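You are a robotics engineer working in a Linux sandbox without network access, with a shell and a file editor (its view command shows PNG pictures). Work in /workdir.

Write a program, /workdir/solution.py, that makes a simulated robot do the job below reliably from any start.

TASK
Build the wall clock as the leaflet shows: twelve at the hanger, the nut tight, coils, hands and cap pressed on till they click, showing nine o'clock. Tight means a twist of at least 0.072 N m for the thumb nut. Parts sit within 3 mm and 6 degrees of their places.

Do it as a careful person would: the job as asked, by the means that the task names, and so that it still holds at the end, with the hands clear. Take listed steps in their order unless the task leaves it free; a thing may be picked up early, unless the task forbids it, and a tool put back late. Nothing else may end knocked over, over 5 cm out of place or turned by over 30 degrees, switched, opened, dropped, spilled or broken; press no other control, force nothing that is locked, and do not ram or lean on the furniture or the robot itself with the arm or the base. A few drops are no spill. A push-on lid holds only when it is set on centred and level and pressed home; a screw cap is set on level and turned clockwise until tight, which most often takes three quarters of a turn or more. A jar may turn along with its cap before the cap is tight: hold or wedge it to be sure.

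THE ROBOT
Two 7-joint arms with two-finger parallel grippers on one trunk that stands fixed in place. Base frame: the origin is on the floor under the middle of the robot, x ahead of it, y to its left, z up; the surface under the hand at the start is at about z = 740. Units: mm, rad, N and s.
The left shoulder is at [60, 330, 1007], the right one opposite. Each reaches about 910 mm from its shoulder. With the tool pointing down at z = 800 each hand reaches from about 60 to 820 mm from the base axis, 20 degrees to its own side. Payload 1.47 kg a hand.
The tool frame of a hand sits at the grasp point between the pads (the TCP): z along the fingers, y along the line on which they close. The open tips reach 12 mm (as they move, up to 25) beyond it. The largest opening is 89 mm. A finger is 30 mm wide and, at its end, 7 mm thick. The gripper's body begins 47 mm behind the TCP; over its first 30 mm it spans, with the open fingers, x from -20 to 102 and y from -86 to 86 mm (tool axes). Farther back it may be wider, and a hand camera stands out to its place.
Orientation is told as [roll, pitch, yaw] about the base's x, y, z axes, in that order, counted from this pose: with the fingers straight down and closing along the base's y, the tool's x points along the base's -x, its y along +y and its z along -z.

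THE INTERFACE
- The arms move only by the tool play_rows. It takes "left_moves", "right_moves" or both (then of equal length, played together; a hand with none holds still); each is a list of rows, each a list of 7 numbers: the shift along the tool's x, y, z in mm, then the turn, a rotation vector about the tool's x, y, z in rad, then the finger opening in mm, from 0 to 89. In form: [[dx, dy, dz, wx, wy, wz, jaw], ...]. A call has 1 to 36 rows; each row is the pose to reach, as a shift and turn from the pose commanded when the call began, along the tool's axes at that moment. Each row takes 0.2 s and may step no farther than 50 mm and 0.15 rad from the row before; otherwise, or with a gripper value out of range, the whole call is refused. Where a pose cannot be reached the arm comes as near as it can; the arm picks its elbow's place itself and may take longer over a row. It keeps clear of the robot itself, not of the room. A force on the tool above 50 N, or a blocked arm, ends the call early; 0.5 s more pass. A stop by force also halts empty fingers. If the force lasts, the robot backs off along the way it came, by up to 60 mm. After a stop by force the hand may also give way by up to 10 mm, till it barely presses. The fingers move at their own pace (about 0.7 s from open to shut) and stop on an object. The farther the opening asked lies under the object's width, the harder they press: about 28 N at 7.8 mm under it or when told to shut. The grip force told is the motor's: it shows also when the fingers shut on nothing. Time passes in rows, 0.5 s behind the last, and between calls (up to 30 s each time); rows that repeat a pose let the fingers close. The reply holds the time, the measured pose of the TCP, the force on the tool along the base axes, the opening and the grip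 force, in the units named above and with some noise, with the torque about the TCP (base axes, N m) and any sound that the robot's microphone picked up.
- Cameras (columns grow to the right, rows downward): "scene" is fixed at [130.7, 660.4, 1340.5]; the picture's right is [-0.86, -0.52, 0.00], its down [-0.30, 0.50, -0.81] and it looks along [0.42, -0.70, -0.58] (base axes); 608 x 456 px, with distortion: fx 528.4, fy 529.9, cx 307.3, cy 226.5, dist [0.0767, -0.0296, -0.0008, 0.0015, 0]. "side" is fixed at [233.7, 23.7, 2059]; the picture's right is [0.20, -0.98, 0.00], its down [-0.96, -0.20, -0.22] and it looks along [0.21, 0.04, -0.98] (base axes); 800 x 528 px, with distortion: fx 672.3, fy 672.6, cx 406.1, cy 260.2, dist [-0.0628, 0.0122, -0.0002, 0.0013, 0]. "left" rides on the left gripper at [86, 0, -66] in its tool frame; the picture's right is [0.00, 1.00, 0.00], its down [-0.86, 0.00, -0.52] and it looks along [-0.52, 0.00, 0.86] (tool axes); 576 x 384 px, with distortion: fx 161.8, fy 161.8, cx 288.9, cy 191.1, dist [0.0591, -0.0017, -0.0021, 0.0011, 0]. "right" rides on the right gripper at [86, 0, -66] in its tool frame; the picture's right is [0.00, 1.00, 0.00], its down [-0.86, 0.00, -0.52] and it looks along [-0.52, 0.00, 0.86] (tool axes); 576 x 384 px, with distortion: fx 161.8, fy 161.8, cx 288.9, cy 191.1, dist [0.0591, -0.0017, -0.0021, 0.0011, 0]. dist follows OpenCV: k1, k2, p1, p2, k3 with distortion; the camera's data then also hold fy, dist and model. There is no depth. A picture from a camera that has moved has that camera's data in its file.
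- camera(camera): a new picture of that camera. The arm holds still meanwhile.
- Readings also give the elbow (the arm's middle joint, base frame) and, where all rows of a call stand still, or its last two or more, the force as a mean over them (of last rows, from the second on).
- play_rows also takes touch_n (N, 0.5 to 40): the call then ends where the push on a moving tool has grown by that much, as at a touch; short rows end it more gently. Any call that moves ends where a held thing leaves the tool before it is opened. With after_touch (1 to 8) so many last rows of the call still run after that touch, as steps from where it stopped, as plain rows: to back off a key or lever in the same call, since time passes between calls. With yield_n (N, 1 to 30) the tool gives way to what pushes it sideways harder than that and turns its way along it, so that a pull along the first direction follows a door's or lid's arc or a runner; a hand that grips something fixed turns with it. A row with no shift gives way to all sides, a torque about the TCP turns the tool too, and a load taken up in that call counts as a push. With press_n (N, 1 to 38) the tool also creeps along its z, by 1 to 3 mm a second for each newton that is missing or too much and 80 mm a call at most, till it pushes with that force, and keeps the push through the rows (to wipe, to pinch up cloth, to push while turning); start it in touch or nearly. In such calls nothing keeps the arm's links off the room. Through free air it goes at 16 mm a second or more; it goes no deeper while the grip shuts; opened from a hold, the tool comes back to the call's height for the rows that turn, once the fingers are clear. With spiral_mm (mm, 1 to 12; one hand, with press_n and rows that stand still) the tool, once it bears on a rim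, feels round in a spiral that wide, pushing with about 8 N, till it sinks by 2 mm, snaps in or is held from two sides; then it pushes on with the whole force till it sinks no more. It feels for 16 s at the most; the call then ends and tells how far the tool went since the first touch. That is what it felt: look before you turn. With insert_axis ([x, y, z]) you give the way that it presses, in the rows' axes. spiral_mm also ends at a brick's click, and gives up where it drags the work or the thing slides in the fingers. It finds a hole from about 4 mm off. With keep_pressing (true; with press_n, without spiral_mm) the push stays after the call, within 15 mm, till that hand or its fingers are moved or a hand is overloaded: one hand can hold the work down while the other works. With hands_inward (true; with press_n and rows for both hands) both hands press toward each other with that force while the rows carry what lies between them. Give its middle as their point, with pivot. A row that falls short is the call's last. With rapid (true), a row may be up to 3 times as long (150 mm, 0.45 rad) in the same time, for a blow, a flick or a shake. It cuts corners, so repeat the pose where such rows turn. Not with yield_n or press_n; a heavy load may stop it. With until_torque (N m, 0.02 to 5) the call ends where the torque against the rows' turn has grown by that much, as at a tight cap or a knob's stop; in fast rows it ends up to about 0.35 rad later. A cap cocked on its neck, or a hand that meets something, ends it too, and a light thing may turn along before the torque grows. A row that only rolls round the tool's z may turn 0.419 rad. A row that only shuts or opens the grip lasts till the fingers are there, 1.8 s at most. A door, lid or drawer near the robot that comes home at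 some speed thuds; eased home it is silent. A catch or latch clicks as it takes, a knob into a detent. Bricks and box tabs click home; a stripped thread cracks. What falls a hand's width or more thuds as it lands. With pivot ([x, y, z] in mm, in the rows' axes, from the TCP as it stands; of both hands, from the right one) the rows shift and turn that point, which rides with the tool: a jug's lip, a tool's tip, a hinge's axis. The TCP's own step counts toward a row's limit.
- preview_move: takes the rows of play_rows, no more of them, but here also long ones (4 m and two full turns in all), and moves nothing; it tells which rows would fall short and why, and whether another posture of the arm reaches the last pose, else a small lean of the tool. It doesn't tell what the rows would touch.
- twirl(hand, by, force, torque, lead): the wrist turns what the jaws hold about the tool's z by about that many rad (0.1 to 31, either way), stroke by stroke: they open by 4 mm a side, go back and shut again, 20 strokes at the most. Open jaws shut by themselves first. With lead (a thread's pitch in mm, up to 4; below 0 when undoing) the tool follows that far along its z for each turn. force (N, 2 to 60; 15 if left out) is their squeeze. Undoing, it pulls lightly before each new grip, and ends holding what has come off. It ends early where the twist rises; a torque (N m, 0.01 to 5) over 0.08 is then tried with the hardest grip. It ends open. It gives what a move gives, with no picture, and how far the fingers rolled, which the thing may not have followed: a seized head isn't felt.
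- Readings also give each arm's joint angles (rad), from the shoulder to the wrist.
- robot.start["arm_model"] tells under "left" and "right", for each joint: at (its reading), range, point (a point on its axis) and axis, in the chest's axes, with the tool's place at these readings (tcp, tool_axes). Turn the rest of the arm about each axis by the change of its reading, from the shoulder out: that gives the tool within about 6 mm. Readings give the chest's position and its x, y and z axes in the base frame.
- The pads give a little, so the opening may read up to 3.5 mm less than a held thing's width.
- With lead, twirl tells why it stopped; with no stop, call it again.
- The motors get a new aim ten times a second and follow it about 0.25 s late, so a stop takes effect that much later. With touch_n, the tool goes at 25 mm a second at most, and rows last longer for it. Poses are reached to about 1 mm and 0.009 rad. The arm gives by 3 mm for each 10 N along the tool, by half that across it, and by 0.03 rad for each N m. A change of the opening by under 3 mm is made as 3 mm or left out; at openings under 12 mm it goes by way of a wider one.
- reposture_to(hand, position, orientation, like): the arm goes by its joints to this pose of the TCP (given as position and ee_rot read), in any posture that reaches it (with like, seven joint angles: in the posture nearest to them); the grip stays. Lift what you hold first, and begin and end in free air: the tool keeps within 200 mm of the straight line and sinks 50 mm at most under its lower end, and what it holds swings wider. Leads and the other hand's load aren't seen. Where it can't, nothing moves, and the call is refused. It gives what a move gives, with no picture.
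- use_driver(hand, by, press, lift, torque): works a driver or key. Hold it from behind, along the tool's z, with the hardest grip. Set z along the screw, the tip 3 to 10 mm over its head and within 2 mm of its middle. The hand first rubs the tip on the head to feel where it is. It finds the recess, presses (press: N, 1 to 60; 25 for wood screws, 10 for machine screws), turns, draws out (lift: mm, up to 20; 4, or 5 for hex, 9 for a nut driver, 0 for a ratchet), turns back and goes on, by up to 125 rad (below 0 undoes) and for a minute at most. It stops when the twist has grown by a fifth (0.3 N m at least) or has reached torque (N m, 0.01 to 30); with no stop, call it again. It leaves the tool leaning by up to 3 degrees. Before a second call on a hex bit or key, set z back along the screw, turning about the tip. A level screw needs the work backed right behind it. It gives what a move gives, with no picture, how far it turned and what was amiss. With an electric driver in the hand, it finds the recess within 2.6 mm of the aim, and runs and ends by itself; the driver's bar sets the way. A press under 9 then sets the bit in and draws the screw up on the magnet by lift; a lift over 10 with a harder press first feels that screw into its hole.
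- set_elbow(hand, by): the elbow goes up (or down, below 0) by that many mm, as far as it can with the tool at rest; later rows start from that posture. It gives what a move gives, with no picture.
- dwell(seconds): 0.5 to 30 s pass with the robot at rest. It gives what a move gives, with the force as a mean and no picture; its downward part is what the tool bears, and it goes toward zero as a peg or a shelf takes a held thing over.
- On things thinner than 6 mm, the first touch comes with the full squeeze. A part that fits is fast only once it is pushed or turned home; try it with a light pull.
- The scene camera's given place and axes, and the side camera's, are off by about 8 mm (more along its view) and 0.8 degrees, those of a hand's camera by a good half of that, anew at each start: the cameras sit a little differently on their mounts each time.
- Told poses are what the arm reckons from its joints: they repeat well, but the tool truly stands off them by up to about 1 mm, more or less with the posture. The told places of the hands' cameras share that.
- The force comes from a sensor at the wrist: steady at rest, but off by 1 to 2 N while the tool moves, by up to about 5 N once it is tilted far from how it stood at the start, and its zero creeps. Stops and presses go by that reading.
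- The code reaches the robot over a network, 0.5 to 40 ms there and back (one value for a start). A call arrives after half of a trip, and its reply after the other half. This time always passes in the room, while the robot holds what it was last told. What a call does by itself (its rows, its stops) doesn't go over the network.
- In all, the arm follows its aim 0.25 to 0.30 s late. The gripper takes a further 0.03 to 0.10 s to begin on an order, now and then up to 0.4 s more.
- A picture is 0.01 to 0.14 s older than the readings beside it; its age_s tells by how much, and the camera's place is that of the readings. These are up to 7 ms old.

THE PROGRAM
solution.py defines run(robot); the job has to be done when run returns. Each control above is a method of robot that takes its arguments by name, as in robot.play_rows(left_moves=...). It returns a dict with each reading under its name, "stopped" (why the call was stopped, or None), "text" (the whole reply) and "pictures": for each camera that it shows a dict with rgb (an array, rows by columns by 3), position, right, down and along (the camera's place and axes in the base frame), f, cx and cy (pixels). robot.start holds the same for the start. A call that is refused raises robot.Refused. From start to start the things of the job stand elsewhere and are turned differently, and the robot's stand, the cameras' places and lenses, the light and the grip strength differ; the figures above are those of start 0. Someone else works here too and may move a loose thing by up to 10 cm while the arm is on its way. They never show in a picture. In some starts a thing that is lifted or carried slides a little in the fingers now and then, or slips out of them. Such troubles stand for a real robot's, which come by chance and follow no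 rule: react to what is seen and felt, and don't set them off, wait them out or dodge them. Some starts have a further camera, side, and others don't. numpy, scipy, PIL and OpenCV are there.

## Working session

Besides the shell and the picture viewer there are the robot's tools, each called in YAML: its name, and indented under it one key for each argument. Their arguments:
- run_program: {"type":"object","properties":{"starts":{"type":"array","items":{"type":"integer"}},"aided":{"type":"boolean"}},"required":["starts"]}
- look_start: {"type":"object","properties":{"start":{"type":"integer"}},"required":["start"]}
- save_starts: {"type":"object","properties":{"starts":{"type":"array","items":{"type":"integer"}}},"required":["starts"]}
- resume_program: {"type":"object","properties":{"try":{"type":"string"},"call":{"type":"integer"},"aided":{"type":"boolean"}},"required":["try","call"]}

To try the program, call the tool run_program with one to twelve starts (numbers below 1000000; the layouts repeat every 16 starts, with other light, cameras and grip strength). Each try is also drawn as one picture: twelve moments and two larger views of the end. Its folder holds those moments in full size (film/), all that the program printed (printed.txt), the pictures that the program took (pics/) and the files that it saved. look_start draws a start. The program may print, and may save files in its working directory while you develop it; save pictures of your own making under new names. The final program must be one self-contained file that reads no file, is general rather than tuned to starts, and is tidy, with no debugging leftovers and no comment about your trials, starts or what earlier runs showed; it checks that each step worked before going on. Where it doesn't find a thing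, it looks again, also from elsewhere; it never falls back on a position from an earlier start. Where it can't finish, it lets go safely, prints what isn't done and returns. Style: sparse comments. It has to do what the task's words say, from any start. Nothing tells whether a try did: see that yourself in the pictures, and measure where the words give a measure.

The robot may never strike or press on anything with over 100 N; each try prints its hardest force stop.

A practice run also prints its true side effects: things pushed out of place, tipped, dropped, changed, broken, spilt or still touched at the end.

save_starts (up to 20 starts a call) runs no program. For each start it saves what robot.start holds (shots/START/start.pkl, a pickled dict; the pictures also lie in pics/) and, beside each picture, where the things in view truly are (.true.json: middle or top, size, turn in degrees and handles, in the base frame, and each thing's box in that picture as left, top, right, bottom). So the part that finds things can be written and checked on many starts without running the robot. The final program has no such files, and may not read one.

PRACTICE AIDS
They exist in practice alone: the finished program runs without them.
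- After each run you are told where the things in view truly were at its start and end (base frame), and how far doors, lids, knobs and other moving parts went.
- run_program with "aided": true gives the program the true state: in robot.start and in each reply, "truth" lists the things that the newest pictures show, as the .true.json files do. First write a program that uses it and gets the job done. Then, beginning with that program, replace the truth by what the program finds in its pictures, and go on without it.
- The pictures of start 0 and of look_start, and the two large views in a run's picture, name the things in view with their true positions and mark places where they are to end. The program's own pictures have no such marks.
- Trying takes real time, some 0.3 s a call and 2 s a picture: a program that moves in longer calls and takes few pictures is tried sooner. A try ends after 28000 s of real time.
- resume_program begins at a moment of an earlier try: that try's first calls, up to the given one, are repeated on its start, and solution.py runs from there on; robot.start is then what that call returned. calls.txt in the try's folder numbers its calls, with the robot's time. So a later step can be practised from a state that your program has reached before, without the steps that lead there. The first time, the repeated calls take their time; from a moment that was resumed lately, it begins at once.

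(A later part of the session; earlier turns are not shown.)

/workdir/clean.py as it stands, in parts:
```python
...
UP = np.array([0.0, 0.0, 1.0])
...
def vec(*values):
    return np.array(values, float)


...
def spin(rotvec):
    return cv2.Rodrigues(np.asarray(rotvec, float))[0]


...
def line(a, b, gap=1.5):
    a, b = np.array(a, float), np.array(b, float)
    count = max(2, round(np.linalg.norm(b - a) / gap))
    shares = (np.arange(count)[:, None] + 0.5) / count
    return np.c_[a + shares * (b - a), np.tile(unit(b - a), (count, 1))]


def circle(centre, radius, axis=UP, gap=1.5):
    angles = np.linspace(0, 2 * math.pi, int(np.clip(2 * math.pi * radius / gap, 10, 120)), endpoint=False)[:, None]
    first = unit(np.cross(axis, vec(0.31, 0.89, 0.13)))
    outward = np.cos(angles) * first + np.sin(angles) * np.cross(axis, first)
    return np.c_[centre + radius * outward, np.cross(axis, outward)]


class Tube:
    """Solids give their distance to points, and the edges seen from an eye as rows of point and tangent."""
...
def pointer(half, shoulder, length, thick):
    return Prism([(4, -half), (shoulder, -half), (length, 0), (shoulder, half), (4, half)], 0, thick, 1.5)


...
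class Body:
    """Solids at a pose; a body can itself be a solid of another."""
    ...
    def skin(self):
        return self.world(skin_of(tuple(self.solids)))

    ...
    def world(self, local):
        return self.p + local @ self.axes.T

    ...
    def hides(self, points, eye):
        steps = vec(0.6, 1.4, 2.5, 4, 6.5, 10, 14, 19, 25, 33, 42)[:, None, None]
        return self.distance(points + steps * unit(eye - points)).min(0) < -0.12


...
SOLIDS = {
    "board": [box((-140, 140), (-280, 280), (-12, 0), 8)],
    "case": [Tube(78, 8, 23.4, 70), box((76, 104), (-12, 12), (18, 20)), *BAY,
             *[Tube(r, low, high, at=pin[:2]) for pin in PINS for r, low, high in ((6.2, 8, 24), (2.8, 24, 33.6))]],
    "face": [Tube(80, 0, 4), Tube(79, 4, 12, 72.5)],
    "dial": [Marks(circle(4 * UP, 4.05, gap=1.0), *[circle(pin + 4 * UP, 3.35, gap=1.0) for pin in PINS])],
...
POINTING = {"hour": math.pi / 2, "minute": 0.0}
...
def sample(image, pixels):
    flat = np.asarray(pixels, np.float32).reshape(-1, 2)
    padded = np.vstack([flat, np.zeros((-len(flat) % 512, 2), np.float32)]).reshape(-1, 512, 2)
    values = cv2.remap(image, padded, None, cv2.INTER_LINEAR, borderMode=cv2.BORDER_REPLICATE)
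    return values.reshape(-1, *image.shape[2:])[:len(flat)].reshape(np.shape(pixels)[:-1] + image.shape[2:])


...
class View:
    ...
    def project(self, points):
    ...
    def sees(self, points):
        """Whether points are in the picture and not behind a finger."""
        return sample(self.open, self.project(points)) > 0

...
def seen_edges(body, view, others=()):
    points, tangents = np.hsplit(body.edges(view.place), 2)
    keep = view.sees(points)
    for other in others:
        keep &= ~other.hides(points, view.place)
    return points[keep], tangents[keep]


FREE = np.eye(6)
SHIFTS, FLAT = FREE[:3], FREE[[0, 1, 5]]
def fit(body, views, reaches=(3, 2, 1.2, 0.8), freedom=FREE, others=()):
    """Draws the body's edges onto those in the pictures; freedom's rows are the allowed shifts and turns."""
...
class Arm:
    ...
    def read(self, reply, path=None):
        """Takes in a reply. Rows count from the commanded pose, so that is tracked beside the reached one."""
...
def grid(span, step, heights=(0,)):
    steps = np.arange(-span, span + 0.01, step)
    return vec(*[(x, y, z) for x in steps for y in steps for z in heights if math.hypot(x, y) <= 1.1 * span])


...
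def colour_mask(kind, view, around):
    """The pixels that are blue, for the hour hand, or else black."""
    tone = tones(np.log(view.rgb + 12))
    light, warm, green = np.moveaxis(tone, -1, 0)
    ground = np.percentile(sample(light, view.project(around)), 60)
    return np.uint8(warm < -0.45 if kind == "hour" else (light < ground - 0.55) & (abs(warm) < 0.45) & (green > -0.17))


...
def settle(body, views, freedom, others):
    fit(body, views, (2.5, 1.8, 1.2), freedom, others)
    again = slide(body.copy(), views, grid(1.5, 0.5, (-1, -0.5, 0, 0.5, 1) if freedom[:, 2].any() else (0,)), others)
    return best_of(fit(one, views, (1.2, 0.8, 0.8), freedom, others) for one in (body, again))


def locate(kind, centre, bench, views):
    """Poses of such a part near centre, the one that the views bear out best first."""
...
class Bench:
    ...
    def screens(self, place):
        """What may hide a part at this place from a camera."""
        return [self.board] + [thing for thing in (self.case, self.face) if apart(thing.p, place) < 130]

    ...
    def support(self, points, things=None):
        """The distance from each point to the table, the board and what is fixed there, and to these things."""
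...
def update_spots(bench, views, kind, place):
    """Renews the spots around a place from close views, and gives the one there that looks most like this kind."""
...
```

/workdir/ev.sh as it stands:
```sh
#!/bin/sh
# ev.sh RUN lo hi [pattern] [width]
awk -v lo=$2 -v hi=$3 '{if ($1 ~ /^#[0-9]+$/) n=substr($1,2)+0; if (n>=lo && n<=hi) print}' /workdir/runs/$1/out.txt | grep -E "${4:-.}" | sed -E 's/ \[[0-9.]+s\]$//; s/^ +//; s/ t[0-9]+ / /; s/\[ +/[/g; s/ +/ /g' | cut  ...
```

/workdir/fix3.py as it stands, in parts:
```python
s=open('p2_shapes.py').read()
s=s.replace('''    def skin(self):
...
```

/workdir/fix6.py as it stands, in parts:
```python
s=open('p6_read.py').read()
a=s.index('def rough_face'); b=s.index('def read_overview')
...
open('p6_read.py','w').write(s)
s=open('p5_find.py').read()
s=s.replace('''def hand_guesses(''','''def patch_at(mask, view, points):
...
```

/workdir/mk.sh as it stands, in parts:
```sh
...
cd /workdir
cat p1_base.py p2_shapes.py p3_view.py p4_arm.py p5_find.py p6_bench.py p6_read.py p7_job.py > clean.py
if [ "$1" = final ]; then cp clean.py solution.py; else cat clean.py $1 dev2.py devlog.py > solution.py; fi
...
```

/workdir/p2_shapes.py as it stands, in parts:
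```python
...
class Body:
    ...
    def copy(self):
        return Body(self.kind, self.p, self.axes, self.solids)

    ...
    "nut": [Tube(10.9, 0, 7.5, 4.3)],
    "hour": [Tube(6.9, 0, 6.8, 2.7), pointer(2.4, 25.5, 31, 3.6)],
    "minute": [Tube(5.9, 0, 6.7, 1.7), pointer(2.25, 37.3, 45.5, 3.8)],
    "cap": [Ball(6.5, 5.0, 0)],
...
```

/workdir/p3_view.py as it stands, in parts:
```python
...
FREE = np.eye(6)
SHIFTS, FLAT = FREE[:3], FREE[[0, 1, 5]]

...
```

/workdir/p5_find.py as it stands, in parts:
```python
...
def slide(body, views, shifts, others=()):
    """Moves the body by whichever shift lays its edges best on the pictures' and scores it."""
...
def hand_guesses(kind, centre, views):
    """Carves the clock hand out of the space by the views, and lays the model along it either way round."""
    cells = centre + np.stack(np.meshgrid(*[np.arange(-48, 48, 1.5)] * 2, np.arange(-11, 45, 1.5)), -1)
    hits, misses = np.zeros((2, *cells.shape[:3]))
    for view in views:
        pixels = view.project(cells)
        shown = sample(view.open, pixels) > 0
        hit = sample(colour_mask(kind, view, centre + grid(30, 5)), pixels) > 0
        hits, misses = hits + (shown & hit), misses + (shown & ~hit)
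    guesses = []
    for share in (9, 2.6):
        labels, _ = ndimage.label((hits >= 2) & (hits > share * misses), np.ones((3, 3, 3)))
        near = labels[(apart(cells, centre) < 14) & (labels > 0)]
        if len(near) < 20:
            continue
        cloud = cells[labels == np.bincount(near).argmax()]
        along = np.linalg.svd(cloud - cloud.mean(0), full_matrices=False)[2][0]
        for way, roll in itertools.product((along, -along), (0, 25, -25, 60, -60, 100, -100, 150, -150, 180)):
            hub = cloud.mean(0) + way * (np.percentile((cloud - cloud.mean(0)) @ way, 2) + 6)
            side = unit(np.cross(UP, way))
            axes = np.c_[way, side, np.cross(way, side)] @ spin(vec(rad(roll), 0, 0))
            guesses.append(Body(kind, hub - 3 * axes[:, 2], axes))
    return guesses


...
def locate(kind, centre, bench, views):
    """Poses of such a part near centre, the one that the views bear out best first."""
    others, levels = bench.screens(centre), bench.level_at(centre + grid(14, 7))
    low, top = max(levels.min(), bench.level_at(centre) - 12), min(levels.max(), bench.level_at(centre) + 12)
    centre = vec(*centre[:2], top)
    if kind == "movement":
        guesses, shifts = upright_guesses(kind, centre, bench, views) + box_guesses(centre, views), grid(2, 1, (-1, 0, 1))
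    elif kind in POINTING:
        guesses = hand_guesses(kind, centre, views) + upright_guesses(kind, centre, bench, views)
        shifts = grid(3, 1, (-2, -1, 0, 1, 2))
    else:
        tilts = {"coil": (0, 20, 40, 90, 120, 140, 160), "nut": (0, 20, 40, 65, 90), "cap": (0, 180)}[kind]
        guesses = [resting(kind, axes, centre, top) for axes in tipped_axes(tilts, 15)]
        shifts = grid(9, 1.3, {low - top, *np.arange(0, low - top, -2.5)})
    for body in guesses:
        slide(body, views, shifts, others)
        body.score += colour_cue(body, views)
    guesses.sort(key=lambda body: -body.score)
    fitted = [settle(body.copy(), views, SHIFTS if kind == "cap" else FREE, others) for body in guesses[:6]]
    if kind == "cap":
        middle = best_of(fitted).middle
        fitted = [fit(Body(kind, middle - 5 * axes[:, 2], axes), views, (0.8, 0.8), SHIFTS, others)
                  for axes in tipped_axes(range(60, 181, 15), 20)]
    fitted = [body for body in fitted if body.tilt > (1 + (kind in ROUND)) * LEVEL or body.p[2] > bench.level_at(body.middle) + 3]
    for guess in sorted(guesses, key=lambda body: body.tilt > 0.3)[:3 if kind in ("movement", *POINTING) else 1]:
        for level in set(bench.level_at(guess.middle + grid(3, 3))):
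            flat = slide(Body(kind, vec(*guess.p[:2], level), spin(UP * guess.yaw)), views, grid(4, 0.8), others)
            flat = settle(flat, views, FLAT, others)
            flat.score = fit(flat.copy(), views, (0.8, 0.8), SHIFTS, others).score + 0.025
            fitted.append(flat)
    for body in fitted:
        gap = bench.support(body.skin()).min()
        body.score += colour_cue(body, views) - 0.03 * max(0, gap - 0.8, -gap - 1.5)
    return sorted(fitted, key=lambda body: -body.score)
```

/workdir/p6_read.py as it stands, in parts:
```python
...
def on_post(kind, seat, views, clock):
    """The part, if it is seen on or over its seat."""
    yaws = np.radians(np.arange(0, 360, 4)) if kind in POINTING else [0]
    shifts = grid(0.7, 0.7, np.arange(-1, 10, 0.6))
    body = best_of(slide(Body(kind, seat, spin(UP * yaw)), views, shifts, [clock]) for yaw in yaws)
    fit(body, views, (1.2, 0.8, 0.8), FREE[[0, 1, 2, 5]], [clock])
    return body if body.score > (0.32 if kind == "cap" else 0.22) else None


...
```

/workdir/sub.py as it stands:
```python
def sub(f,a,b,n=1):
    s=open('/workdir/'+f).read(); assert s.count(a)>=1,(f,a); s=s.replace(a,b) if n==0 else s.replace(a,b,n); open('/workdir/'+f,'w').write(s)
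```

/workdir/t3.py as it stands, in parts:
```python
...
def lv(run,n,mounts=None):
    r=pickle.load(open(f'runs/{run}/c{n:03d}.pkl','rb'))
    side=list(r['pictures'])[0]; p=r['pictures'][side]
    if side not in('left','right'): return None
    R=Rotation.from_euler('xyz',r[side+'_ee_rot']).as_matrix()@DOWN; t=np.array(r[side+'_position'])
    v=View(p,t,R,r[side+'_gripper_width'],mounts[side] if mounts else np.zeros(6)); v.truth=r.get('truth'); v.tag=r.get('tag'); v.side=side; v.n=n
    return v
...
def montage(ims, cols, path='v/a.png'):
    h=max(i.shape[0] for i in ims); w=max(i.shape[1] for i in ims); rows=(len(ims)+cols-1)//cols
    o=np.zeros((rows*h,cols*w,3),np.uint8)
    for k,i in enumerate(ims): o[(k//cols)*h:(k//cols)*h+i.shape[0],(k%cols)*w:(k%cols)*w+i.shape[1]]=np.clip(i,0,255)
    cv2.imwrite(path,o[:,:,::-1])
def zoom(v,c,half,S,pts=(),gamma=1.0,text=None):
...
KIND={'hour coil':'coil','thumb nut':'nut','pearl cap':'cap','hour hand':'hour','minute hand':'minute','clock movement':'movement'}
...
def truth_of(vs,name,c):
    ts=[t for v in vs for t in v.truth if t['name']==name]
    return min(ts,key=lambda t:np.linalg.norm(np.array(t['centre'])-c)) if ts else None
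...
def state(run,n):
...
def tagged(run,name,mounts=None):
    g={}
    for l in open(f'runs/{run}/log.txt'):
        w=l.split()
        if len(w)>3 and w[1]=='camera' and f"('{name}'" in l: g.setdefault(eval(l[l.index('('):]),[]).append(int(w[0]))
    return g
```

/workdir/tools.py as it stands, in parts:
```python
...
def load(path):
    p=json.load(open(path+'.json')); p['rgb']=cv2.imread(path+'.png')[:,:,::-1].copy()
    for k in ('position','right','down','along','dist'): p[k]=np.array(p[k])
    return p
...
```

```bash
cd /workdir && ./ev.sh 026_start21 0 330 'survey|overview' 420; grep -h -E 'examine (hour|minute)' runs/0[12]*/out.txt | grep -c .; grep -E 'examine (hour|minute)' runs/0[12]*/out.txt | grep -v ' T0 ' | sed -E 's/runs.//; s/.out.txt://; s/ +/ /g; s/ t[0-9]+ / /; s/\[[0-9.]+s\]//' | cut -c1-190 | grep -v None
```

```text
#6 overview board p[634.7 145.6 752. ] yaw 0.1 tilt 0 sc 0.22 | err [-8.3 5.6 0. ] T0 / case p[601. 142.9 752. ] yaw -0.1 tilt 0 sc 0.52 | err [-7. 2.9 0. ] T0 / face p[636.9 339.8 757.9] yaw -0.0 tilt 1 sc 0.00 | err [-6. 4.8 -3.7] T0 dyaw 50.0 / movement p[756.4 -33.7 752. ] yaw 0.0 tilt 0 sc 0.00 | err [-11.6 -0.7 0.3] T0 dyaw -131.0
#47 survey coil(475,-33,740|1.3) coil(474,105,740|1.8) cap(507,-99,752|0.9) coil(562,-38,752|1.9) nut(593,-104,752|0.8) coil(592,14,752|1.7) hour(658,-32,752|0.8) minute(673,-104,752|0.8) cap(704,-148,740|1.5) cap(783,-139,740|2.7)
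#115 overview board p[642.5 139.5 752. ] yaw -0.0 tilt 0 sc 0.47 | err [-0.5 -0.5 0. ] T0 / case p[607.5 139.3 752. ] yaw 0.0 tilt 0 sc 0.62 | err [-0.5 -0.7 0. ] T0 / face p[643.7 335.5 761.3] yaw 0.0 tilt 1 sc 0.00 | err [0.8 0.5 -0.3] T0 dyaw 50.0 / movement p[433.3 -167.7 752. ] yaw 0.0 tilt 0 sc 0.00 | err [-8.7 3.3 12.3] T0 dyaw 74.0
#160 overview board p[642.1 139.1 752. ] yaw -0.1 tilt 0 sc 0.47 | err [-0.9 -0.9 0. ] T0 / case p[607.3 139.2 752. ] yaw -0.0 tilt 0 sc 0.60 | err [-0.7 -0.9 0. ] T0 / face p[643.6 335.3 761.2] yaw -0.0 tilt 1 sc 0.00 | err [0.6 0.3 -0.4] T0 dyaw 50.0 / movement p[541.6 -38.8 752. ] yaw 0.0 tilt 0 sc 0.00 | err [-2.4 -10.8 -8.7] T22 dyaw 39.0
#258 overview board p[642.5 139. 752. ] yaw -0.1 tilt 0 sc 0.48 | err [-0.5 -1. 0. ] T0 / case p[607.8 139.3 752. ] yaw 0.0 tilt 0 sc 0.27 | err [-0.2 -0.7 0. ] T0 / face p[640.5 297.9 761.6] yaw -0.0 tilt 1 sc 0.00 | err [0.6 -0.1 -0. ] T0 dyaw 37.0 / movement p[607.9 139.2 761.2] yaw -0.1 tilt 0 sc 0.45 | err [-0.2 -0.7 1.4] T0 dyaw 0.9
#315 overview board p[642.3 139.3 752. ] yaw -0.1 tilt 0 sc 0.45 | err [-0.7 -0.7 0. ] T0 / case p[607.2 139.1 752. ] yaw -0.0 tilt 0 sc 0.56 | err [-0.8 -0.9 0. ] T0 / face p[645.8 336.8 761. ] yaw 0.0 tilt 1 sc 0.00 | err [0.9 -0.2 -0.6] T0 dyaw 38.0 / movement p[608.1 139.2 761.1] yaw 0.1 tilt 0 sc 0.44 | err [-0.1 -0.8 1.3] T0 dyaw 1.1
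188
016_start2 #364 examine minute at [ 583. -206. 740.] -> minute p[ 579.5 -209.3 741.9] yaw 74.3 tilt 24 sc 0.52 | err [-0.6 0.9 -0.8] T25 dyaw -1.7 
019_start1 #452 examine minute at [ 661. -157. 740.] -> minute p[ 658.9 -160.5 741.5] yaw 33.9 tilt 17 sc 0.48 | err [ 0.1 0.4 -0.5] T18 dyaw -2.1 
019_start2 #747 examine minute at [ 583. -205. 740.] -> minute p[ 580.8 -209.7 742.3] yaw 71.2 tilt 25 sc 0.50 | err [-0.5 0.2 -0.3] T25 dyaw -2.8 
024_start15 #543 examine minute at [ 649. -145. 740.] -> minute p[ 645.1 -142.2 745.7] yaw -1.8 tilt 57 sc 0.50 | err [0.1 1.2 1.2] T54 dyaw 5.2 
024_start15 #556 examine minute at [ 659. -185. 740.] -> minute p[ 645.1 -158. 747.8] yaw 0.7 tilt 175 sc 0.53 | err [-0.2 1.4 1. ] T176 dyaw 179.7 
025_start18 #685 examine minute at [ 583. -205. 740.] -> minute p[ 580.5 -209.5 742.3] yaw 70.4 tilt 26 sc 0.52 | err [-0.3 0.1 -0.3] T25 dyaw -3.6 
026_start0 #674 examine hour at [605. -16. 752.] -> hour p[621.8 -43.8 758.5] yaw 35.6 tilt 180 sc 0.50 | err [ 0. -0.6 0.1] T180 dyaw -0.4 
026_start19 #580 examine minute at [ 534. -127. 740.] -> minute p[ 514.5 -142.7 746. ] yaw 28.4 tilt 93 sc 0.51 | err [ 0.5 -0.4 0.1] T90 dyaw -89.6 
026_start20 #595 examine minute at [582. -28. 752.] -> minute p[599.3 -17.2 759.2] yaw -169.4 tilt 91 sc 0.48 | err [ 0. -0.5 1.3] T90 dyaw 90.6 
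026_start20 #607 examine minute at [625. -17. 752.] -> minute p[610.9 -29.6 759.4] yaw -73.0 tilt 90 sc 0.59 | err [ 0.1 -0.6 1.5] T90 dyaw -90.0 
026_start20 #627 examine minute at [658. -42. 752.] -> minute p[620.2 -27.2 758.6] yaw -82.3 tilt 175 sc 0.47 | err [-1. 1.4 -0.4] T175 dyaw -179.3 
026_start20 #671 examine minute at [541. 6. 752.] -> minute p[535.2 -32.7 759.3] yaw 146.1 tilt 89 sc 0.53 | err [ 0.6 -0.7 1.5] T90 dyaw 90.1 
026_start20 #693 examine minute at [565. -22. 752.] -> minute p[533.5 -33. 759.5] yaw 144.0 tilt 91 sc 0.53 | err [ 0.5 -0.5 1.5] T90 dyaw 90.0 
026_start20 #707 examine minute at [564. -22. 752.] -> minute p[542.8 -24.3 760.2] yaw 115.8 tilt 175 sc 0.61 | err [ 0.3 -0.5 1.3] T176 dyaw 179.8 
026_start20 #919 examine minute at [ 525. -155. 740.] -> minute p[ 569. -140.9 738.3] yaw -177.8 tilt 50 sc 0.48 | err [ -12.9 -145. -14.2] T90 dyaw 158.2 
026_start20 #963 examine minute at [556. 19. 752.] -> minute p[552. 23. 758.4] yaw -67.4 tilt 79 sc 0.49 | err [ 0.8 -0.1 1.3] T90 dyaw -91.4 
026_start20 #980 examine minute at [600. 11. 752.] -> minute p[563. 27.1 760.2] yaw -68.2 tilt 175 sc 0.56 | err [-0.4 -0.1 1.4] T175 dyaw 179.8 
026_start20 #1152 examine minute at [495. 14. 752.] -> minute p[495.7 61.7 759.2] yaw -66.9 tilt 92 sc 0.54 | err [ 0.3 -1. 1.2] T90 dyaw 90.1 
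026_start20 #1165 examine minute at [498. 8. 752.] -> minute p[484.8 53.2 760.1] yaw -57.4 tilt 174 sc 0.62 | err [ 0.6 -0.3 1.3] T175 dyaw -179.4 
026_start20 #1186 examine minute at [544. -21. 752.] -> minute p[564.1 16.1 760.1] yaw -119.1 tilt 176 sc 0.61 | err [ 0.5 -0.1 1.3] T175 dyaw 179.9 
026_start20 #1204 examine minute at [559. -21. 752.] -> minute p[582.4 18.3 760.1] yaw -121.9 tilt 176 sc 0.59 | err [-0. -0.4 1.3] T176 dyaw -179.9 
026_start20 #1441 examine minute at [ 525. -155. 740.] -> minute p[ 569.2 -141.8 738.9] yaw -179.5 tilt 49 sc 0.52 | err [ -9.7 -143.4 -14.1] T90 dyaw 150.5 
026_start20 #1535 examine minute at [552. 17. 752.] -> minute p[547. 19.9 758.6] yaw -61.3 tilt 79 sc 0.48 | err [0.6 0. 1.4] T90 dyaw -91.3 
```

```bash
cd /workdir && cat > s37.py <<'E'
exec(open('/workdir/t3.py').read())
from multiprocessing import Pool
def one(a):
    run,key,ns=a
    try:
        b,m=state(run,ns[-1]); vs=[lv(run,k,m) for k in ns]
        txt=open(f'runs/{run}/out.txt').read()
        mm=re.search(r'#%d t\d+ examine \w+ at \[([^\]]+)\]'%ns[-1],txt)
        if not mm: return None
        kind=key[1]; place=vec(*map(float,mm[1].split()))
        place=update_spots(b,vs,kind,place)
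        if place is None: return None
        poses=locate(kind,place,b,vs); p=poses[0]
        t=truth_of(vs,kind+' hand',p.middle)
        err=np.linalg.norm(p.world(vec(12.5 if kind=='hour' else 20,0,3.5))-t['centre']) if t else 999
        hub=fit(Body(kind,p.p,p.axes,SOLIDS[kind][:1]),vs,(0.8,),0*SHIFTS[:0],b.screens(p.p)+[p]).score
        pts=p.world(np.vstack([line((4,0,2),(25,0,2))[:,:3]]+[circle(3.4*UP,4)[:,:3]]))
        hit=[]
        for v in vs:
            k=v.sees(pts)
            for o in b.screens(p.p): k&=~o.hides(pts,v.place)
            hit+=list(sample(colour_mask(kind,v,p.middle+grid(30,5)),v.project(pts[k]))) if k.any() else []
        cls=lambda x: 0 if x.tilt<0.8 else 2 if x.tilt>2.4 else 1
        best=[max([x.score for x in poses if cls(x)==c],default=0) for c in range(3)]
        return dict(run=run,n=ns[-1],kind=kind,nv=len(ns),err=err,T=t and t['tilt'],tilt=math.degrees(p.tilt),sc=p.score,hub=hub,hit=np.mean(hit) if hit else 0,best=best,gap=b.support(p.skin()).min())
    except Exception as e:
        import traceback; return traceback.format_exc()[-300:]
jobs=[]
for d in sorted(glob.glob('runs/019_*')+glob.glob('runs/02*')):
    run=d[5:]
    if not os.path.exists(d+'/out.txt'): continue
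    for k,v in tagged(run,'examine').items():
        if k[1] in POINTING: jobs.append((run,k,v))
print(len(jobs))
with Pool(2) as p: out=[o for o in p.map(one,jobs,2) if o]
pickle.dump(out,open('hands.pkl','wb'))
for o in out:
    if isinstance(o,str): print(o); break
E
time OMP_NUM_THREADS=1 python3 s37.py; cat x1.py | head -30
```

```text
181


def run(robot):
    job = Job(robot)
    job.attempt(job.prepare)
    rng = np.random.default_rng(1)
    for k in range(9):
        try:
            cap = job.find("cap")
            if cap.tilt < LEVEL:
                for _ in range(30):
                    fake = Body("cap", cap.p, leaning(rng.uniform(0, 6.28), rad(rng.uniform(75, 115))))
                    fake.p = fake.p + cap.middle - fake.middle
                    plan = plan_rolling(job.bench, (job.left, job.right), fake)
                    if plan: break
                _say('mess up', math.degrees(fake.tilt))
                job.roll(fake, *plan)
            else:
                plan = plan_rolling(job.bench, (job.left, job.right), cap)
                if plan: job.roll(cap, *plan)
                else: job.ferry(cap)
        except Trouble as t:
            print(t); job.recover()
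    job.finish()
real	4m6.109s
user	7m56.622s
sys	0m7.569s
```

```bash
cd /workdir && cat > s38.py <<'E'
import pickle,numpy as np
out=pickle.load(open('hands.pkl','rb'))
good=[o for o in out if o['err']<4 and abs(o['T']-o['tilt'])<15]; bad=[o for o in out if o not in good]
print(len(good),len(bad))
for k in('sc','hub','hit','gap'): print(k,'good',np.percentile([o[k] for o in good],[0,5,25,50,100]).round(2),'bad',np.percentile([o[k] for o in bad],[0,50,75,95,100]).round(2))
f=lambda o:print(o['run'],o['n'],o['kind'],o['nv'],'err %.0f T%s tilt %.0f sc %.2f hub %.2f hit %.2f gap %.1f'%(o['err'],o['T'],o['tilt'],o['sc'],o['hub'],o['hit'],o['gap']),np.round(o['best'],2))
print('BAD');[f(o) for o in bad if o['sc']>0.27 or o['err']<8]
print('weak good');[f(o) for o in good if o['sc']<0.38 or o['hit']<0.75 or np.sort(o['best'])[-1]-np.sort(o['best'])[-2]<0.04][:30]
E
python3 s38.py | head -70
```

```text
132 26
sc good [0.32 0.36 0.46 0.52 0.69] bad [0.09 0.27 0.32 0.48 0.52]
hub good [0.23 0.27 0.33 0.46 0.71] bad [0.   0.23 0.29 0.5  0.58]
hit good [0.68 0.77 0.92 0.98 1.  ] bad [0.   0.33 0.89 0.98 0.98]
gap good [-0.66 -0.27  0.    0.    1.47] bad [-6.17 -3.11 -0.84  0.65  1.12]
BAD
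026_start20 649 minute 4 err 2 T0 tilt 177 sc 0.49 hub 0.25 hit 0.98 gap -1.5 [0.36 0.   0.49]
026_start20 861 minute 7 err 1 T90 tilt 177 sc 0.30 hub 0.20 hit 0.97 gap 0.4 [0.29 0.   0.3 ]
026_start20 911 minute 7 err 173 T90 tilt 2 sc 0.27 hub 0.20 hit 0.24 gap -2.9 [0.27 0.   0.  ]
026_start20 919 minute 4 err 146 T90 tilt 50 sc 0.48 hub 0.58 hit 0.62 gap -6.2 [0.24 0.48 0.21]
026_start20 1033 minute 4 err 1 T0 tilt 176 sc 0.45 hub 0.49 hit 0.98 gap 0.3 [0.44 0.   0.45]
026_start20 1122 minute 4 err 2 T0 tilt 179 sc 0.43 hub 0.30 hit 0.78 gap -2.2 [0.43 0.   0.43]
026_start20 1306 minute 7 err 101 T90 tilt 9 sc 0.31 hub 0.14 hit 0.43 gap -2.6 [0.31 0.27 0.28]
026_start20 1441 minute 4 err 144 T90 tilt 49 sc 0.52 hub 0.50 hit 0.70 gap -5.5 [0.23 0.52 0.  ]
026_start20 1593 minute 7 err 3 T90 tilt 66 sc 0.39 hub 0.31 hit 0.93 gap 1.1 [0.34 0.39 0.37]
026_start20 1630 minute 7 err 2 T90 tilt 25 sc 0.31 hub 0.29 hit 0.96 gap 0.6 [0.31 0.   0.27]
026_start20 1711 minute 7 err 2 T90 tilt 25 sc 0.32 hub 0.28 hit 0.96 gap 0.6 [0.32 0.   0.27]
026_start20 1830 minute 7 err 2 T90 tilt 24 sc 0.31 hub 0.28 hit 0.93 gap 0.7 [0.31 0.   0.  ]
weak good
020_start4 422 minute 4 err 1 T0 tilt 0 sc 0.52 hub 0.36 hit 0.70 gap 0.0 [0.52 0.   0.38]
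020_start6 409 minute 4 err 1 T0 tilt 0 sc 0.63 hub 0.56 hit 0.72 gap 0.0 [0.63 0.   0.46]
023_start10 328 hour 4 err 1 T0 tilt 0 sc 0.58 hub 0.58 hit 0.73 gap 0.0 [0.58 0.   0.43]
023_start11 542 minute 4 err 1 T0 tilt 0 sc 0.58 hub 0.53 hit 0.68 gap 0.0 [0.58 0.   0.41]
023_start8 387 minute 4 err 1 T0 tilt 0 sc 0.59 hub 0.51 hit 0.69 gap 0.0 [0.59 0.   0.39]
026_start17 633 hour 7 err 1 T0 tilt 0 sc 0.41 hub 0.31 hit 0.99 gap 0.0 [0.41 0.   0.38]
026_start17 674 hour 7 err 1 T0 tilt 0 sc 0.40 hub 0.29 hit 0.98 gap 0.0 [0.4  0.   0.37]
026_start17 809 hour 7 err 1 T0 tilt 0 sc 0.38 hub 0.27 hit 0.98 gap -0.2 [0.38 0.   0.35]
026_start17 923 hour 7 err 1 T0 tilt 0 sc 0.40 hub 0.32 hit 0.98 gap -0.2 [0.4  0.   0.36]
026_start17 967 hour 7 err 1 T0 tilt 0 sc 0.37 hub 0.27 hit 0.96 gap -0.3 [0.37 0.   0.3 ]
026_start17 1026 hour 7 err 1 T0 tilt 0 sc 0.40 hub 0.28 hit 0.99 gap 0.0 [0.4  0.   0.37]
026_start17 1285 hour 7 err 1 T0 tilt 0 sc 0.39 hub 0.30 hit 0.98 gap -0.3 [0.39 0.   0.36]
026_start17 1348 hour 7 err 1 T0 tilt 0 sc 0.38 hub 0.23 hit 0.97 gap -0.2 [0.38 0.   0.37]
026_start17 1388 hour 7 err 1 T0 tilt 0 sc 0.39 hub 0.27 hit 0.98 gap -0.3 [0.39 0.   0.38]
026_start17 1546 hour 7 err 1 T0 tilt 0 sc 0.37 hub 0.27 hit 0.99 gap 0.0 [0.37 0.   0.34]
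026_start17 1609 hour 7 err 1 T0 tilt 0 sc 0.37 hub 0.23 hit 0.96 gap -0.2 [0.37 0.   0.33]
026_start17 1649 hour 7 err 1 T0 tilt 0 sc 0.39 hub 0.30 hit 0.99 gap 0.0 [0.39 0.   0.36]
026_start20 742 minute 7 err 2 T90 tilt 93 sc 0.34 hub 0.44 hit 0.92 gap 1.1 [0.33 0.34 0.  ]
026_start20 786 minute 7 err 2 T90 tilt 94 sc 0.32 hub 0.38 hit 0.97 gap 0.8 [0.31 0.32 0.  ]
026_start20 1019 minute 7 err 1 T0 tilt 0 sc 0.46 hub 0.28 hit 0.79 gap 0.0 [0.46 0.   0.44]
026_start20 1046 minute 4 err 1 T0 tilt 0 sc 0.47 hub 0.40 hit 0.95 gap 0.0 [0.47 0.   0.43]
026_start20 1237 minute 7 err 2 T90 tilt 93 sc 0.35 hub 0.28 hit 0.90 gap -0.0 [0.33 0.35 0.  ]
026_start20 1270 minute 7 err 2 T90 tilt 94 sc 0.33 hub 0.34 hit 0.95 gap 0.5 [0.31 0.33 0.  ]
026_start20 1393 minute 7 err 2 T90 tilt 94 sc 0.33 hub 0.33 hit 0.94 gap 0.6 [0.31 0.33 0.  ]
026_start20 1471 minute 7 err 2 T90 tilt 94 sc 0.33 hub 0.31 hit 0.94 gap 0.5 [0.32 0.33 0.  ]
026_start20 1555 minute 7 err 2 T90 tilt 93 sc 0.36 hub 0.45 hit 0.92 gap 1.1 [0.31 0.36 0.  ]
```

```bash
cd /workdir && cat > s39.py <<'E'
exec(open('/workdir/t3.py').read())
ims=[]
for a in sys.argv[1:]:
    run,n=a.split(':'); n=int(n); G=tagged(run,'examine')
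    key=[k for k,v in G.items() if v[0]-3<=n<=v[-1]+1][-1]; b,m=state(run,G[key][-1]); vs=[lv(run,k,m) for k in G[key]][:4]
    kind=key[1]; t=truth_of(vs,kind+' hand',vs[0].tcp)
    poses=locate(kind,np.array(t['centre']),b,vs)
    up=next(p for p in poses if (p.tilt<0.5 if t['tilt']<20 else abs(math.degrees(p.tilt)-t['tilt'])<20))
    print([(round(math.degrees(p.tilt)),round(p.score,2),p.p.round(1)) for p in poses], t['centre'],t['size'] if 'size' in t else t)
    ims+=[zoom(v,up.world(vec(8,0,3)),32,5,[seen_edges(up,v)[0]],gamma=0.6,text=(v.n,t['tilt'])) for v in vs]
montage(ims,4)
E
python3 s39.py 026_start20:649 026_start20:1122 026_start20:742
```

```text
[(177, np.float64(0.49), array([532.5, -36.7, 757.5])), (178, np.float64(0.46), array([532.4, -36.2, 758.1])), (0, np.float64(0.36), array([532.4, -36.5, 752. ])), (0, np.float64(0.34), array([532.4, -36.5, 752. ])), (0, np.float64(0.32), array([532.4, -36.5, 752. ]))] [516.0, -24.0, 755.0] [12.0, 52.0, 7.0]
[(0, np.float64(0.53), array([501.,  67., 752.])), (0, np.float64(0.48), array([501.2,  67. , 752. ])), (0, np.float64(0.44), array([501.2,  67. , 752. ])), (178, np.float64(0.42), array([501.1,  67. , 756.3])), (12, np.float64(0.39), array([502.3,  66.7, 752.2])), (164, np.float64(0.26), array([501.9,  66.2, 756. ]))] [507.0, 48.0, 755.0] [12.0, 52.0, 7.0]
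[(82, np.float64(0.42), array([551.5,  22.3, 758.8])), (93, np.float64(0.35), array([556.5,  24.7, 759.1])), (93, np.float64(0.35), array([556.6,  24.6, 759.2])), (5, np.float64(0.31), array([553.6,  23.3, 756.4])), (25, np.float64(0.3), array([555.6,  23.6, 755.8])), (27, np.float64(0.29), array([556.1,  24.1, 755.5])), (0, np.float64(0.28), array([554.1,  23.8, 752. ])), (0, np.float64(0.26), array([554.2,  23.6, 752. ])), (0, np.float64(0.26), array([555. ,  23.2, 752. ]))] [562.0, 6.0, 756.0] [12.0, 52.0, 7.0]
```

View /workdir/v/a.png

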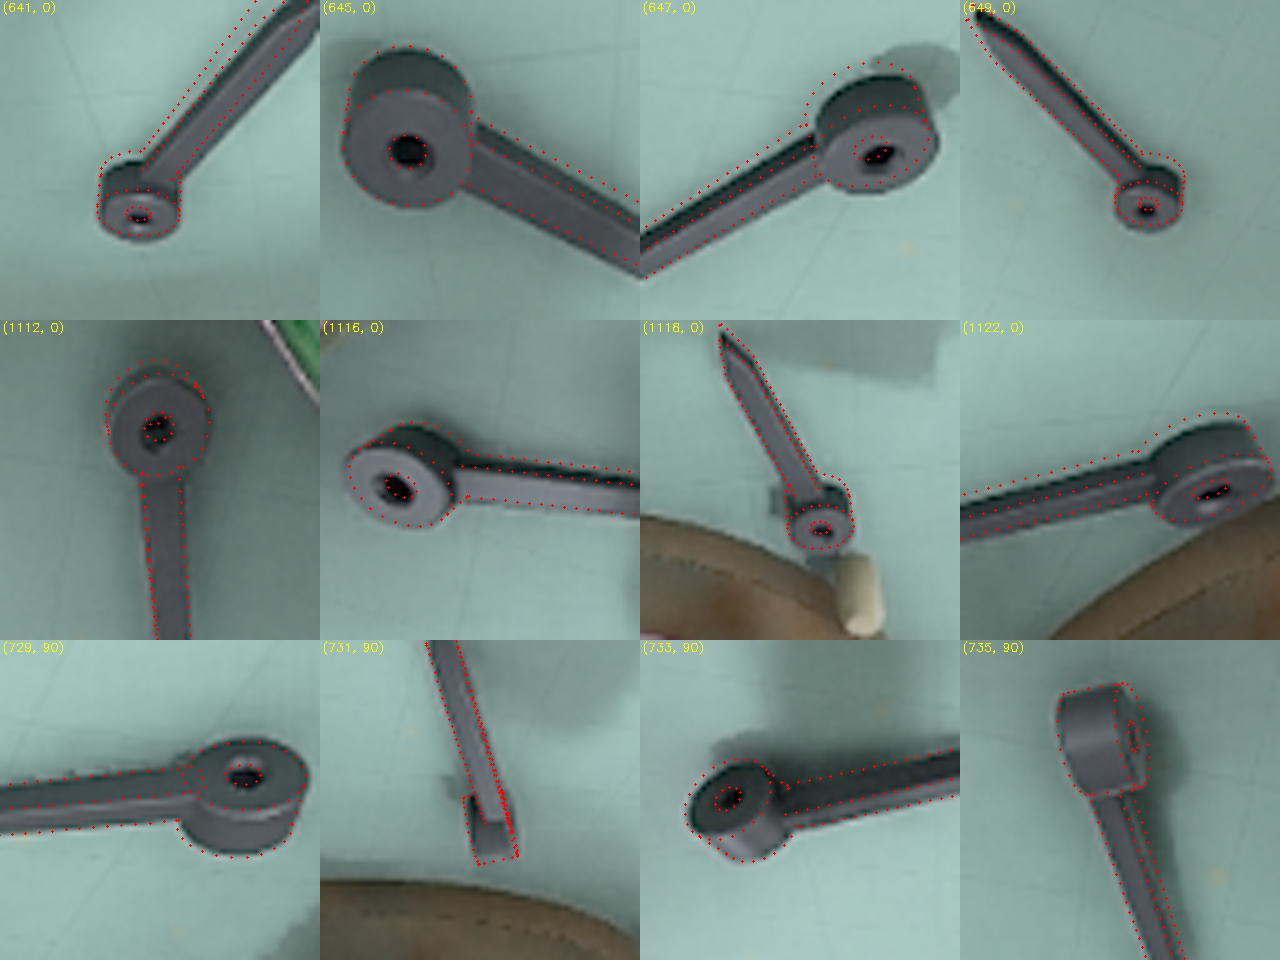

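```bash
cd /workdir && cat > s40.py <<'E'
exec(open('/workdir/t3.py').read())
out=pickle.load(open('hands.pkl','rb'))
good=[o for o in out if o['err']<4 and abs(o['T']-o['tilt'])<15 and o['sc']>0.45]
def load(o):
    run=o['run']; G=tagged(run,'examine'); ns=[v for v in G.values() if v[-1]==o['n']][0]
    b,m=state(run,ns[-1]); vs=[lv(run,k,m) for k in ns][:4]; t=truth_of(vs,o['kind']+' hand',vs[0].tcp)
    p=locate(o['kind'],np.array(t['centre']),b,vs)[0]
    return b,vs,settle(p,vs,FREE,b.screens(p.p))
from multiprocessing import Pool
def work(o):
    b,vs,p=load(o); kind=o['kind']; res={}
    d0=dict(minute=dict(r=5.9,h=6.7,hole=1.7,half=2.25,sh=37.3,L=45.5,t=3.8),hour=dict(r=6.9,h=6.8,hole=2.7,half=2.4,sh=25.5,L=31,t=3.6))[kind]
    def sc(d):
        q=Body(kind,p.p,p.axes,[Tube(d['r'],0,d['h'],d['hole']),pointer(d['half'],d['sh'],d['L'],d['t'])])
        return fit(q,vs,(1.2,0.8,0.8),FREE,b.screens(p.p)).score
    for k,steps in dict(r=(-.3,0,.3),h=(-1,-.5,0,.5),t=(-1.2,-.8,-.4,0,.4),half=(-.3,0,.3,.6),hole=(-.4,0,.4),L=(-1,0,1),sh=(-2,0,2)).items():
        res[k]=[sc({**d0,k:d0[k]+s}) for s in steps]
    return res
for kind in('minute','hour'):
  for name,sel in(('tilted',[o for o in good if o['kind']==kind and o['T']>50][:10]),('flat',[o for o in good if o['kind']==kind and o['T']==0][::3][:10])):
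    with Pool(2) as P: R=P.map(work,sel)
    print(kind,name,len(sel),{k:np.mean([r[k] for r in R],0).round(3).tolist() for k in R[0]})
E
time OMP_NUM_THREADS=1 python3 s40.py
```

```text
minute tilted 10 {'r': [0.526, 0.529, 0.491], 'h': [0.513, 0.534, 0.529, 0.512], 't': [0.462, 0.501, 0.538, 0.529, 0.488], 'half': [0.508, 0.529, 0.502, 0.455], 'hole': [0.523, 0.529, 0.53], 'L': [0.533, 0.529, 0.518], 'sh': [0.526, 0.529, 0.517]}
minute flat 10 {'r': [0.57, 0.583, 0.53], 'h': [0.565, 0.595, 0.583, 0.551], 't': [0.523, 0.577, 0.595, 0.583, 0.551], 'half': [0.517, 0.583, 0.544, 0.444], 'hole': [0.571, 0.583, 0.58], 'L': [0.586, 0.583, 0.572], 'sh': [0.573, 0.583, 0.568]}
hour tilted 1 {'r': [0.48, 0.506, 0.423], 'h': [0.544, 0.524, 0.506, 0.529], 't': [0.528, 0.534, 0.524, 0.506, 0.493], 'half': [0.477, 0.506, 0.497, 0.437], 'hole': [0.51, 0.506, 0.468], 'L': [0.513, 0.506, 0.493], 'sh': [0.518, 0.506, 0.484]}
hour flat 10 {'r': [0.562, 0.576, 0.488], 'h': [0.582, 0.591, 0.576, 0.545], 't': [0.55, 0.575, 0.584, 0.576, 0.555], 'half': [0.563, 0.576, 0.526, 0.464], 'hole': [0.566, 0.576, 0.541], 'L': [0.585, 0.576, 0.561], 'sh': [0.595, 0.576, 0.554]}
real	0m29.945s
user	0m49.828s
sys	0m1.153s
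```

```bash
cd /workdir && cp -r p?_*.py /tmp/ 2>/dev/null; mkdir -p old2 && cp p?_*.py old2/ && cat > s41.py <<'E'
# regression of locate over the recorded examine groups: s41.py OUT kinds [every]
exec(open('/workdir/t3.py').read())
from multiprocessing import Pool
NM={v:k for k,v in KIND.items()}
CTR={'coil': (0, 0, 8.2), 'nut': (0, 0, 4), 'cap': (0, 0, 5.7), 'hour': (12.5, 0, 3.5), 'minute': (20, 0, 3.5), 'movement': (-8, 0, 24.3)}
def one(a):
    run,key,ns=a
    try:
        b,m=state(run,ns[-1]); vs=[lv(run,k,m) for k in ns]
        txt=open(f'runs/{run}/out.txt').read()
        mm=re.search(r'#%d t\d+ examine \w+ at \[([^\]]+)\]'%ns[-1],txt)
        if not mm: return None
        kind=key[1]; place=vec(*map(float,mm[1].split()))
        if kind!='movement': place=update_spots(b,vs,kind,place)
        if place is None: return None
        t0=time.process_time(); poses=locate(kind,place,b,vs); p=poses[0]; dt=time.process_time()-t0
        t=truth_of(vs,NM[kind],p.middle)
        e=p.world(vec(*CTR[kind]))-t['centre'] if t else vec(999,0,0)
        cls=lambda x: 0 if x.tilt<0.8 else 2 if x.tilt>2.4 else 1
        best=[max([x.score for x in poses if cls(x)==c],default=0) for c in range(3)]
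        return dict(run=run,n=ns[-1],kind=kind,nv=len(ns),e=e,err=np.linalg.norm(e),T=t and t['tilt'],tilt=math.degrees(p.tilt),sc=p.score,best=best,gap=b.support(p.skin()).min(),dt=dt)
    except Exception as e:
        import traceback; return traceback.format_exc()[-400:]
jobs=[]; every=int(sys.argv[3]) if len(sys.argv)>3 else 1
for d in sorted(glob.glob('runs/019_*')+glob.glob('runs/02*')+glob.glob('runs/03*')):
    run=d[5:]
    if not os.path.exists(d+'/out.txt'): continue
    for k,v in tagged(run,'examine').items():
        if k[1] in sys.argv[2].split(',') and not (run=='026_start17' and v[0]>700): jobs.append((run,k,v))
jobs=jobs[::every]
with Pool(2) as p: out=[o for o in p.map(one,jobs,2) if o]
for o in out:
    if isinstance(o,str): print(o); break
pickle.dump([o for o in out if not isinstance(o,str)],open(sys.argv[1],'wb')); print(len(jobs),len(out))
E
cat > s42.py <<'E'
import pickle,sys,numpy as np
out=pickle.load(open(sys.argv[1],'rb')); lim=int(sys.argv[2]) if len(sys.argv)>2 else 25
f=lambda o:print(' ',o['run'],o['n'],o['kind'],o['nv'],'err %.0f T%s tilt %.0f sc %.2f gap %.1f'%(o['err'],o['T'],o['tilt'],o['sc'],o['gap']),np.round(o['best'],2))
for kind in sorted({o['kind'] for o in out}):
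    os_=[o for o in out if o['kind']==kind]
    ok=lambda o:o['err']<4.5 and (abs(o['T']-o['tilt'])<17 or kind=='nut' and abs(180-o['T']-o['tilt'])<17)
    good=[o for o in os_ if ok(o)]; bad=[o for o in os_ if not ok(o)]
    print(kind,len(good),len(bad),'sc',np.percentile([o['sc'] for o in good],[0,5,50]).round(2),'xy rms %.2f'%np.sqrt(np.mean([o['e'][0]**2+o['e'][1]**2 for o in good if o['T']==0])),'dt %.1f'%np.mean([o['dt'] for o in os_]))
    [f(o) for o in [o for o in bad if o['sc']>0.3 or o['err']<8][:lim]]
    if kind in('hour','minute'):
        print(' close:'); [f(o) for o in [o for o in good if np.sort(o['best'])[-1]-np.sort(o['best'])[-2]<0.05 or o['sc']<0.4][:lim]]
E
python3 - <<'E'
from sub import sub
sub('p2_shapes.py','''[Tube(6.9, 0, 6.8, 2.7), pointer(2.4, 25.5, 31, 3.6)]''','''[Tube(6.8, 0, 6.3, 2.6), pointer(2.3, 24, 30.3, 3.2)]''')
sub('p2_shapes.py','''[Tube(5.9, 0, 6.7, 1.7), pointer(2.25, 37.3, 45.5, 3.8)]''','''[Tube(5.8, 0, 6.3, 1.7), pointer(2.25, 37, 45, 3.4)]''')
sub('p5_find.py','''        shifts = grid(3, 1, (-2, -1, 0, 1, 2))''','''        shifts = grid(6, 1.2, (-2, -1, 0, 1, 2))''')
sub('p5_find.py','''(0, 25, -25, 60, -60, 100, -100, 150, -150, 180)''','''(0, 25, -25, 60, -60, 90, -90, 140, -140, 180)''')
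sub('p5_find.py','''            flat = slide(Body(kind, vec(*guess.p[:2], level), spin(UP * guess.yaw)), views, grid(4, 0.8), others)
            flat = settle(flat, views, FLAT, others)
            flat.score = fit(flat.copy(), views, (0.8, 0.8), SHIFTS, others).score + 0.025
''','''            flat = slide(Body(kind, vec(*guess.p[:2], level), spin(UP * guess.yaw)), views, grid(4, 0.8, (-0.4, 0.4, 1.2)), others)
            flat = settle(flat, views, UPRIGHT, others)
            flat.p[2], flat.score = level, flat.score + 0.025 - 0.05 * max(0, abs(flat.p[2] - level - 0.4) - 1.5)
''')
sub('p5_find.py','''0.03 * max(0, gap - 0.8, -gap - 1.5)''','''max(0, 0.03 * (gap - 1.5), -0.06 * (gap + 1))''')
sub('p3_view.py','''SHIFTS, FLAT = FREE[:3], FREE[[0, 1, 5]]''','''SHIFTS, FLAT, UPRIGHT = FREE[:3], FREE[[0, 1, 5]], FREE[[0, 1, 2, 5]]''')
sub('p6_read.py','''    fit(body, views, (1.2, 0.8, 0.8), FREE[[0, 1, 2, 5]], [clock])
''','''    fit(body, views, (1.2, 0.8, 0.8), UPRIGHT, [clock])
    body.p[2] = max(body.p[2], seat[2])
''')
E
time OMP_NUM_THREADS=1 python3 s41.py h2.pkl hour,minute; python3 s42.py h2.pkl
```

```text
143 132
hour 36 0 sc [0.49 0.55 0.66] xy rms 0.71 dt 1.6
 close:
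  020_start7 417 hour 4 err 1 T0 tilt 0 sc 0.49 gap 0.0 [0.49 0.   0.45]
  026_start0 674 hour 4 err 1 T180 tilt 179 sc 0.55 gap 0.1 [0.52 0.   0.55]
minute 67 29 sc [0.37 0.47 0.62] xy rms 0.73 dt 2.5
  026_start20 786 minute 7 err 1 T90 tilt 0 sc 0.37 gap 0.0 [0.37 0.35 0.  ]
  026_start20 861 minute 7 err 1 T90 tilt 0 sc 0.38 gap 0.0 [0.38 0.34 0.  ]
  026_start20 963 minute 4 err 1 T90 tilt 0 sc 0.39 gap 0.0 [0.39 0.38 0.  ]
  026_start20 1270 minute 7 err 1 T90 tilt 0 sc 0.37 gap 0.0 [0.37 0.35 0.  ]
  026_start20 1393 minute 7 err 1 T90 tilt 0 sc 0.38 gap 0.0 [0.38 0.33 0.  ]
  026_start20 1471 minute 7 err 3 T90 tilt 8 sc 0.38 gap 2.0 [0.38 0.36 0.  ]
  026_start20 1535 minute 4 err 1 T90 tilt 0 sc 0.37 gap 0.0 [0.37 0.   0.34]
  026_start20 1593 minute 7 err 3 T90 tilt 69 sc 0.39 gap 1.3 [0.35 0.39 0.29]
  026_start20 1630 minute 7 err 3 T90 tilt 6 sc 0.38 gap 2.0 [0.38 0.36 0.  ]
  026_start20 1711 minute 7 err 3 T90 tilt 7 sc 0.38 gap 2.0 [0.38 0.36 0.  ]
  026_start20 1830 minute 7 err 1 T90 tilt 0 sc 0.38 gap 0.0 [0.38 0.35 0.  ]
 close:
  026_start20 742 minute 7 err 3 T90 tilt 89 sc 0.37 gap 0.9 [0.35 0.37 0.  ]
  026_start20 1237 minute 7 err 2 T90 tilt 90 sc 0.37 gap 0.9 [0.35 0.37 0.31]
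  026_start20 1555 minute 7 err 3 T90 tilt 91 sc 0.39 gap 1.2 [0.31 0.39 0.  ]
real	3m13.425s
user	6m14.695s
sys	0m6.469s
```

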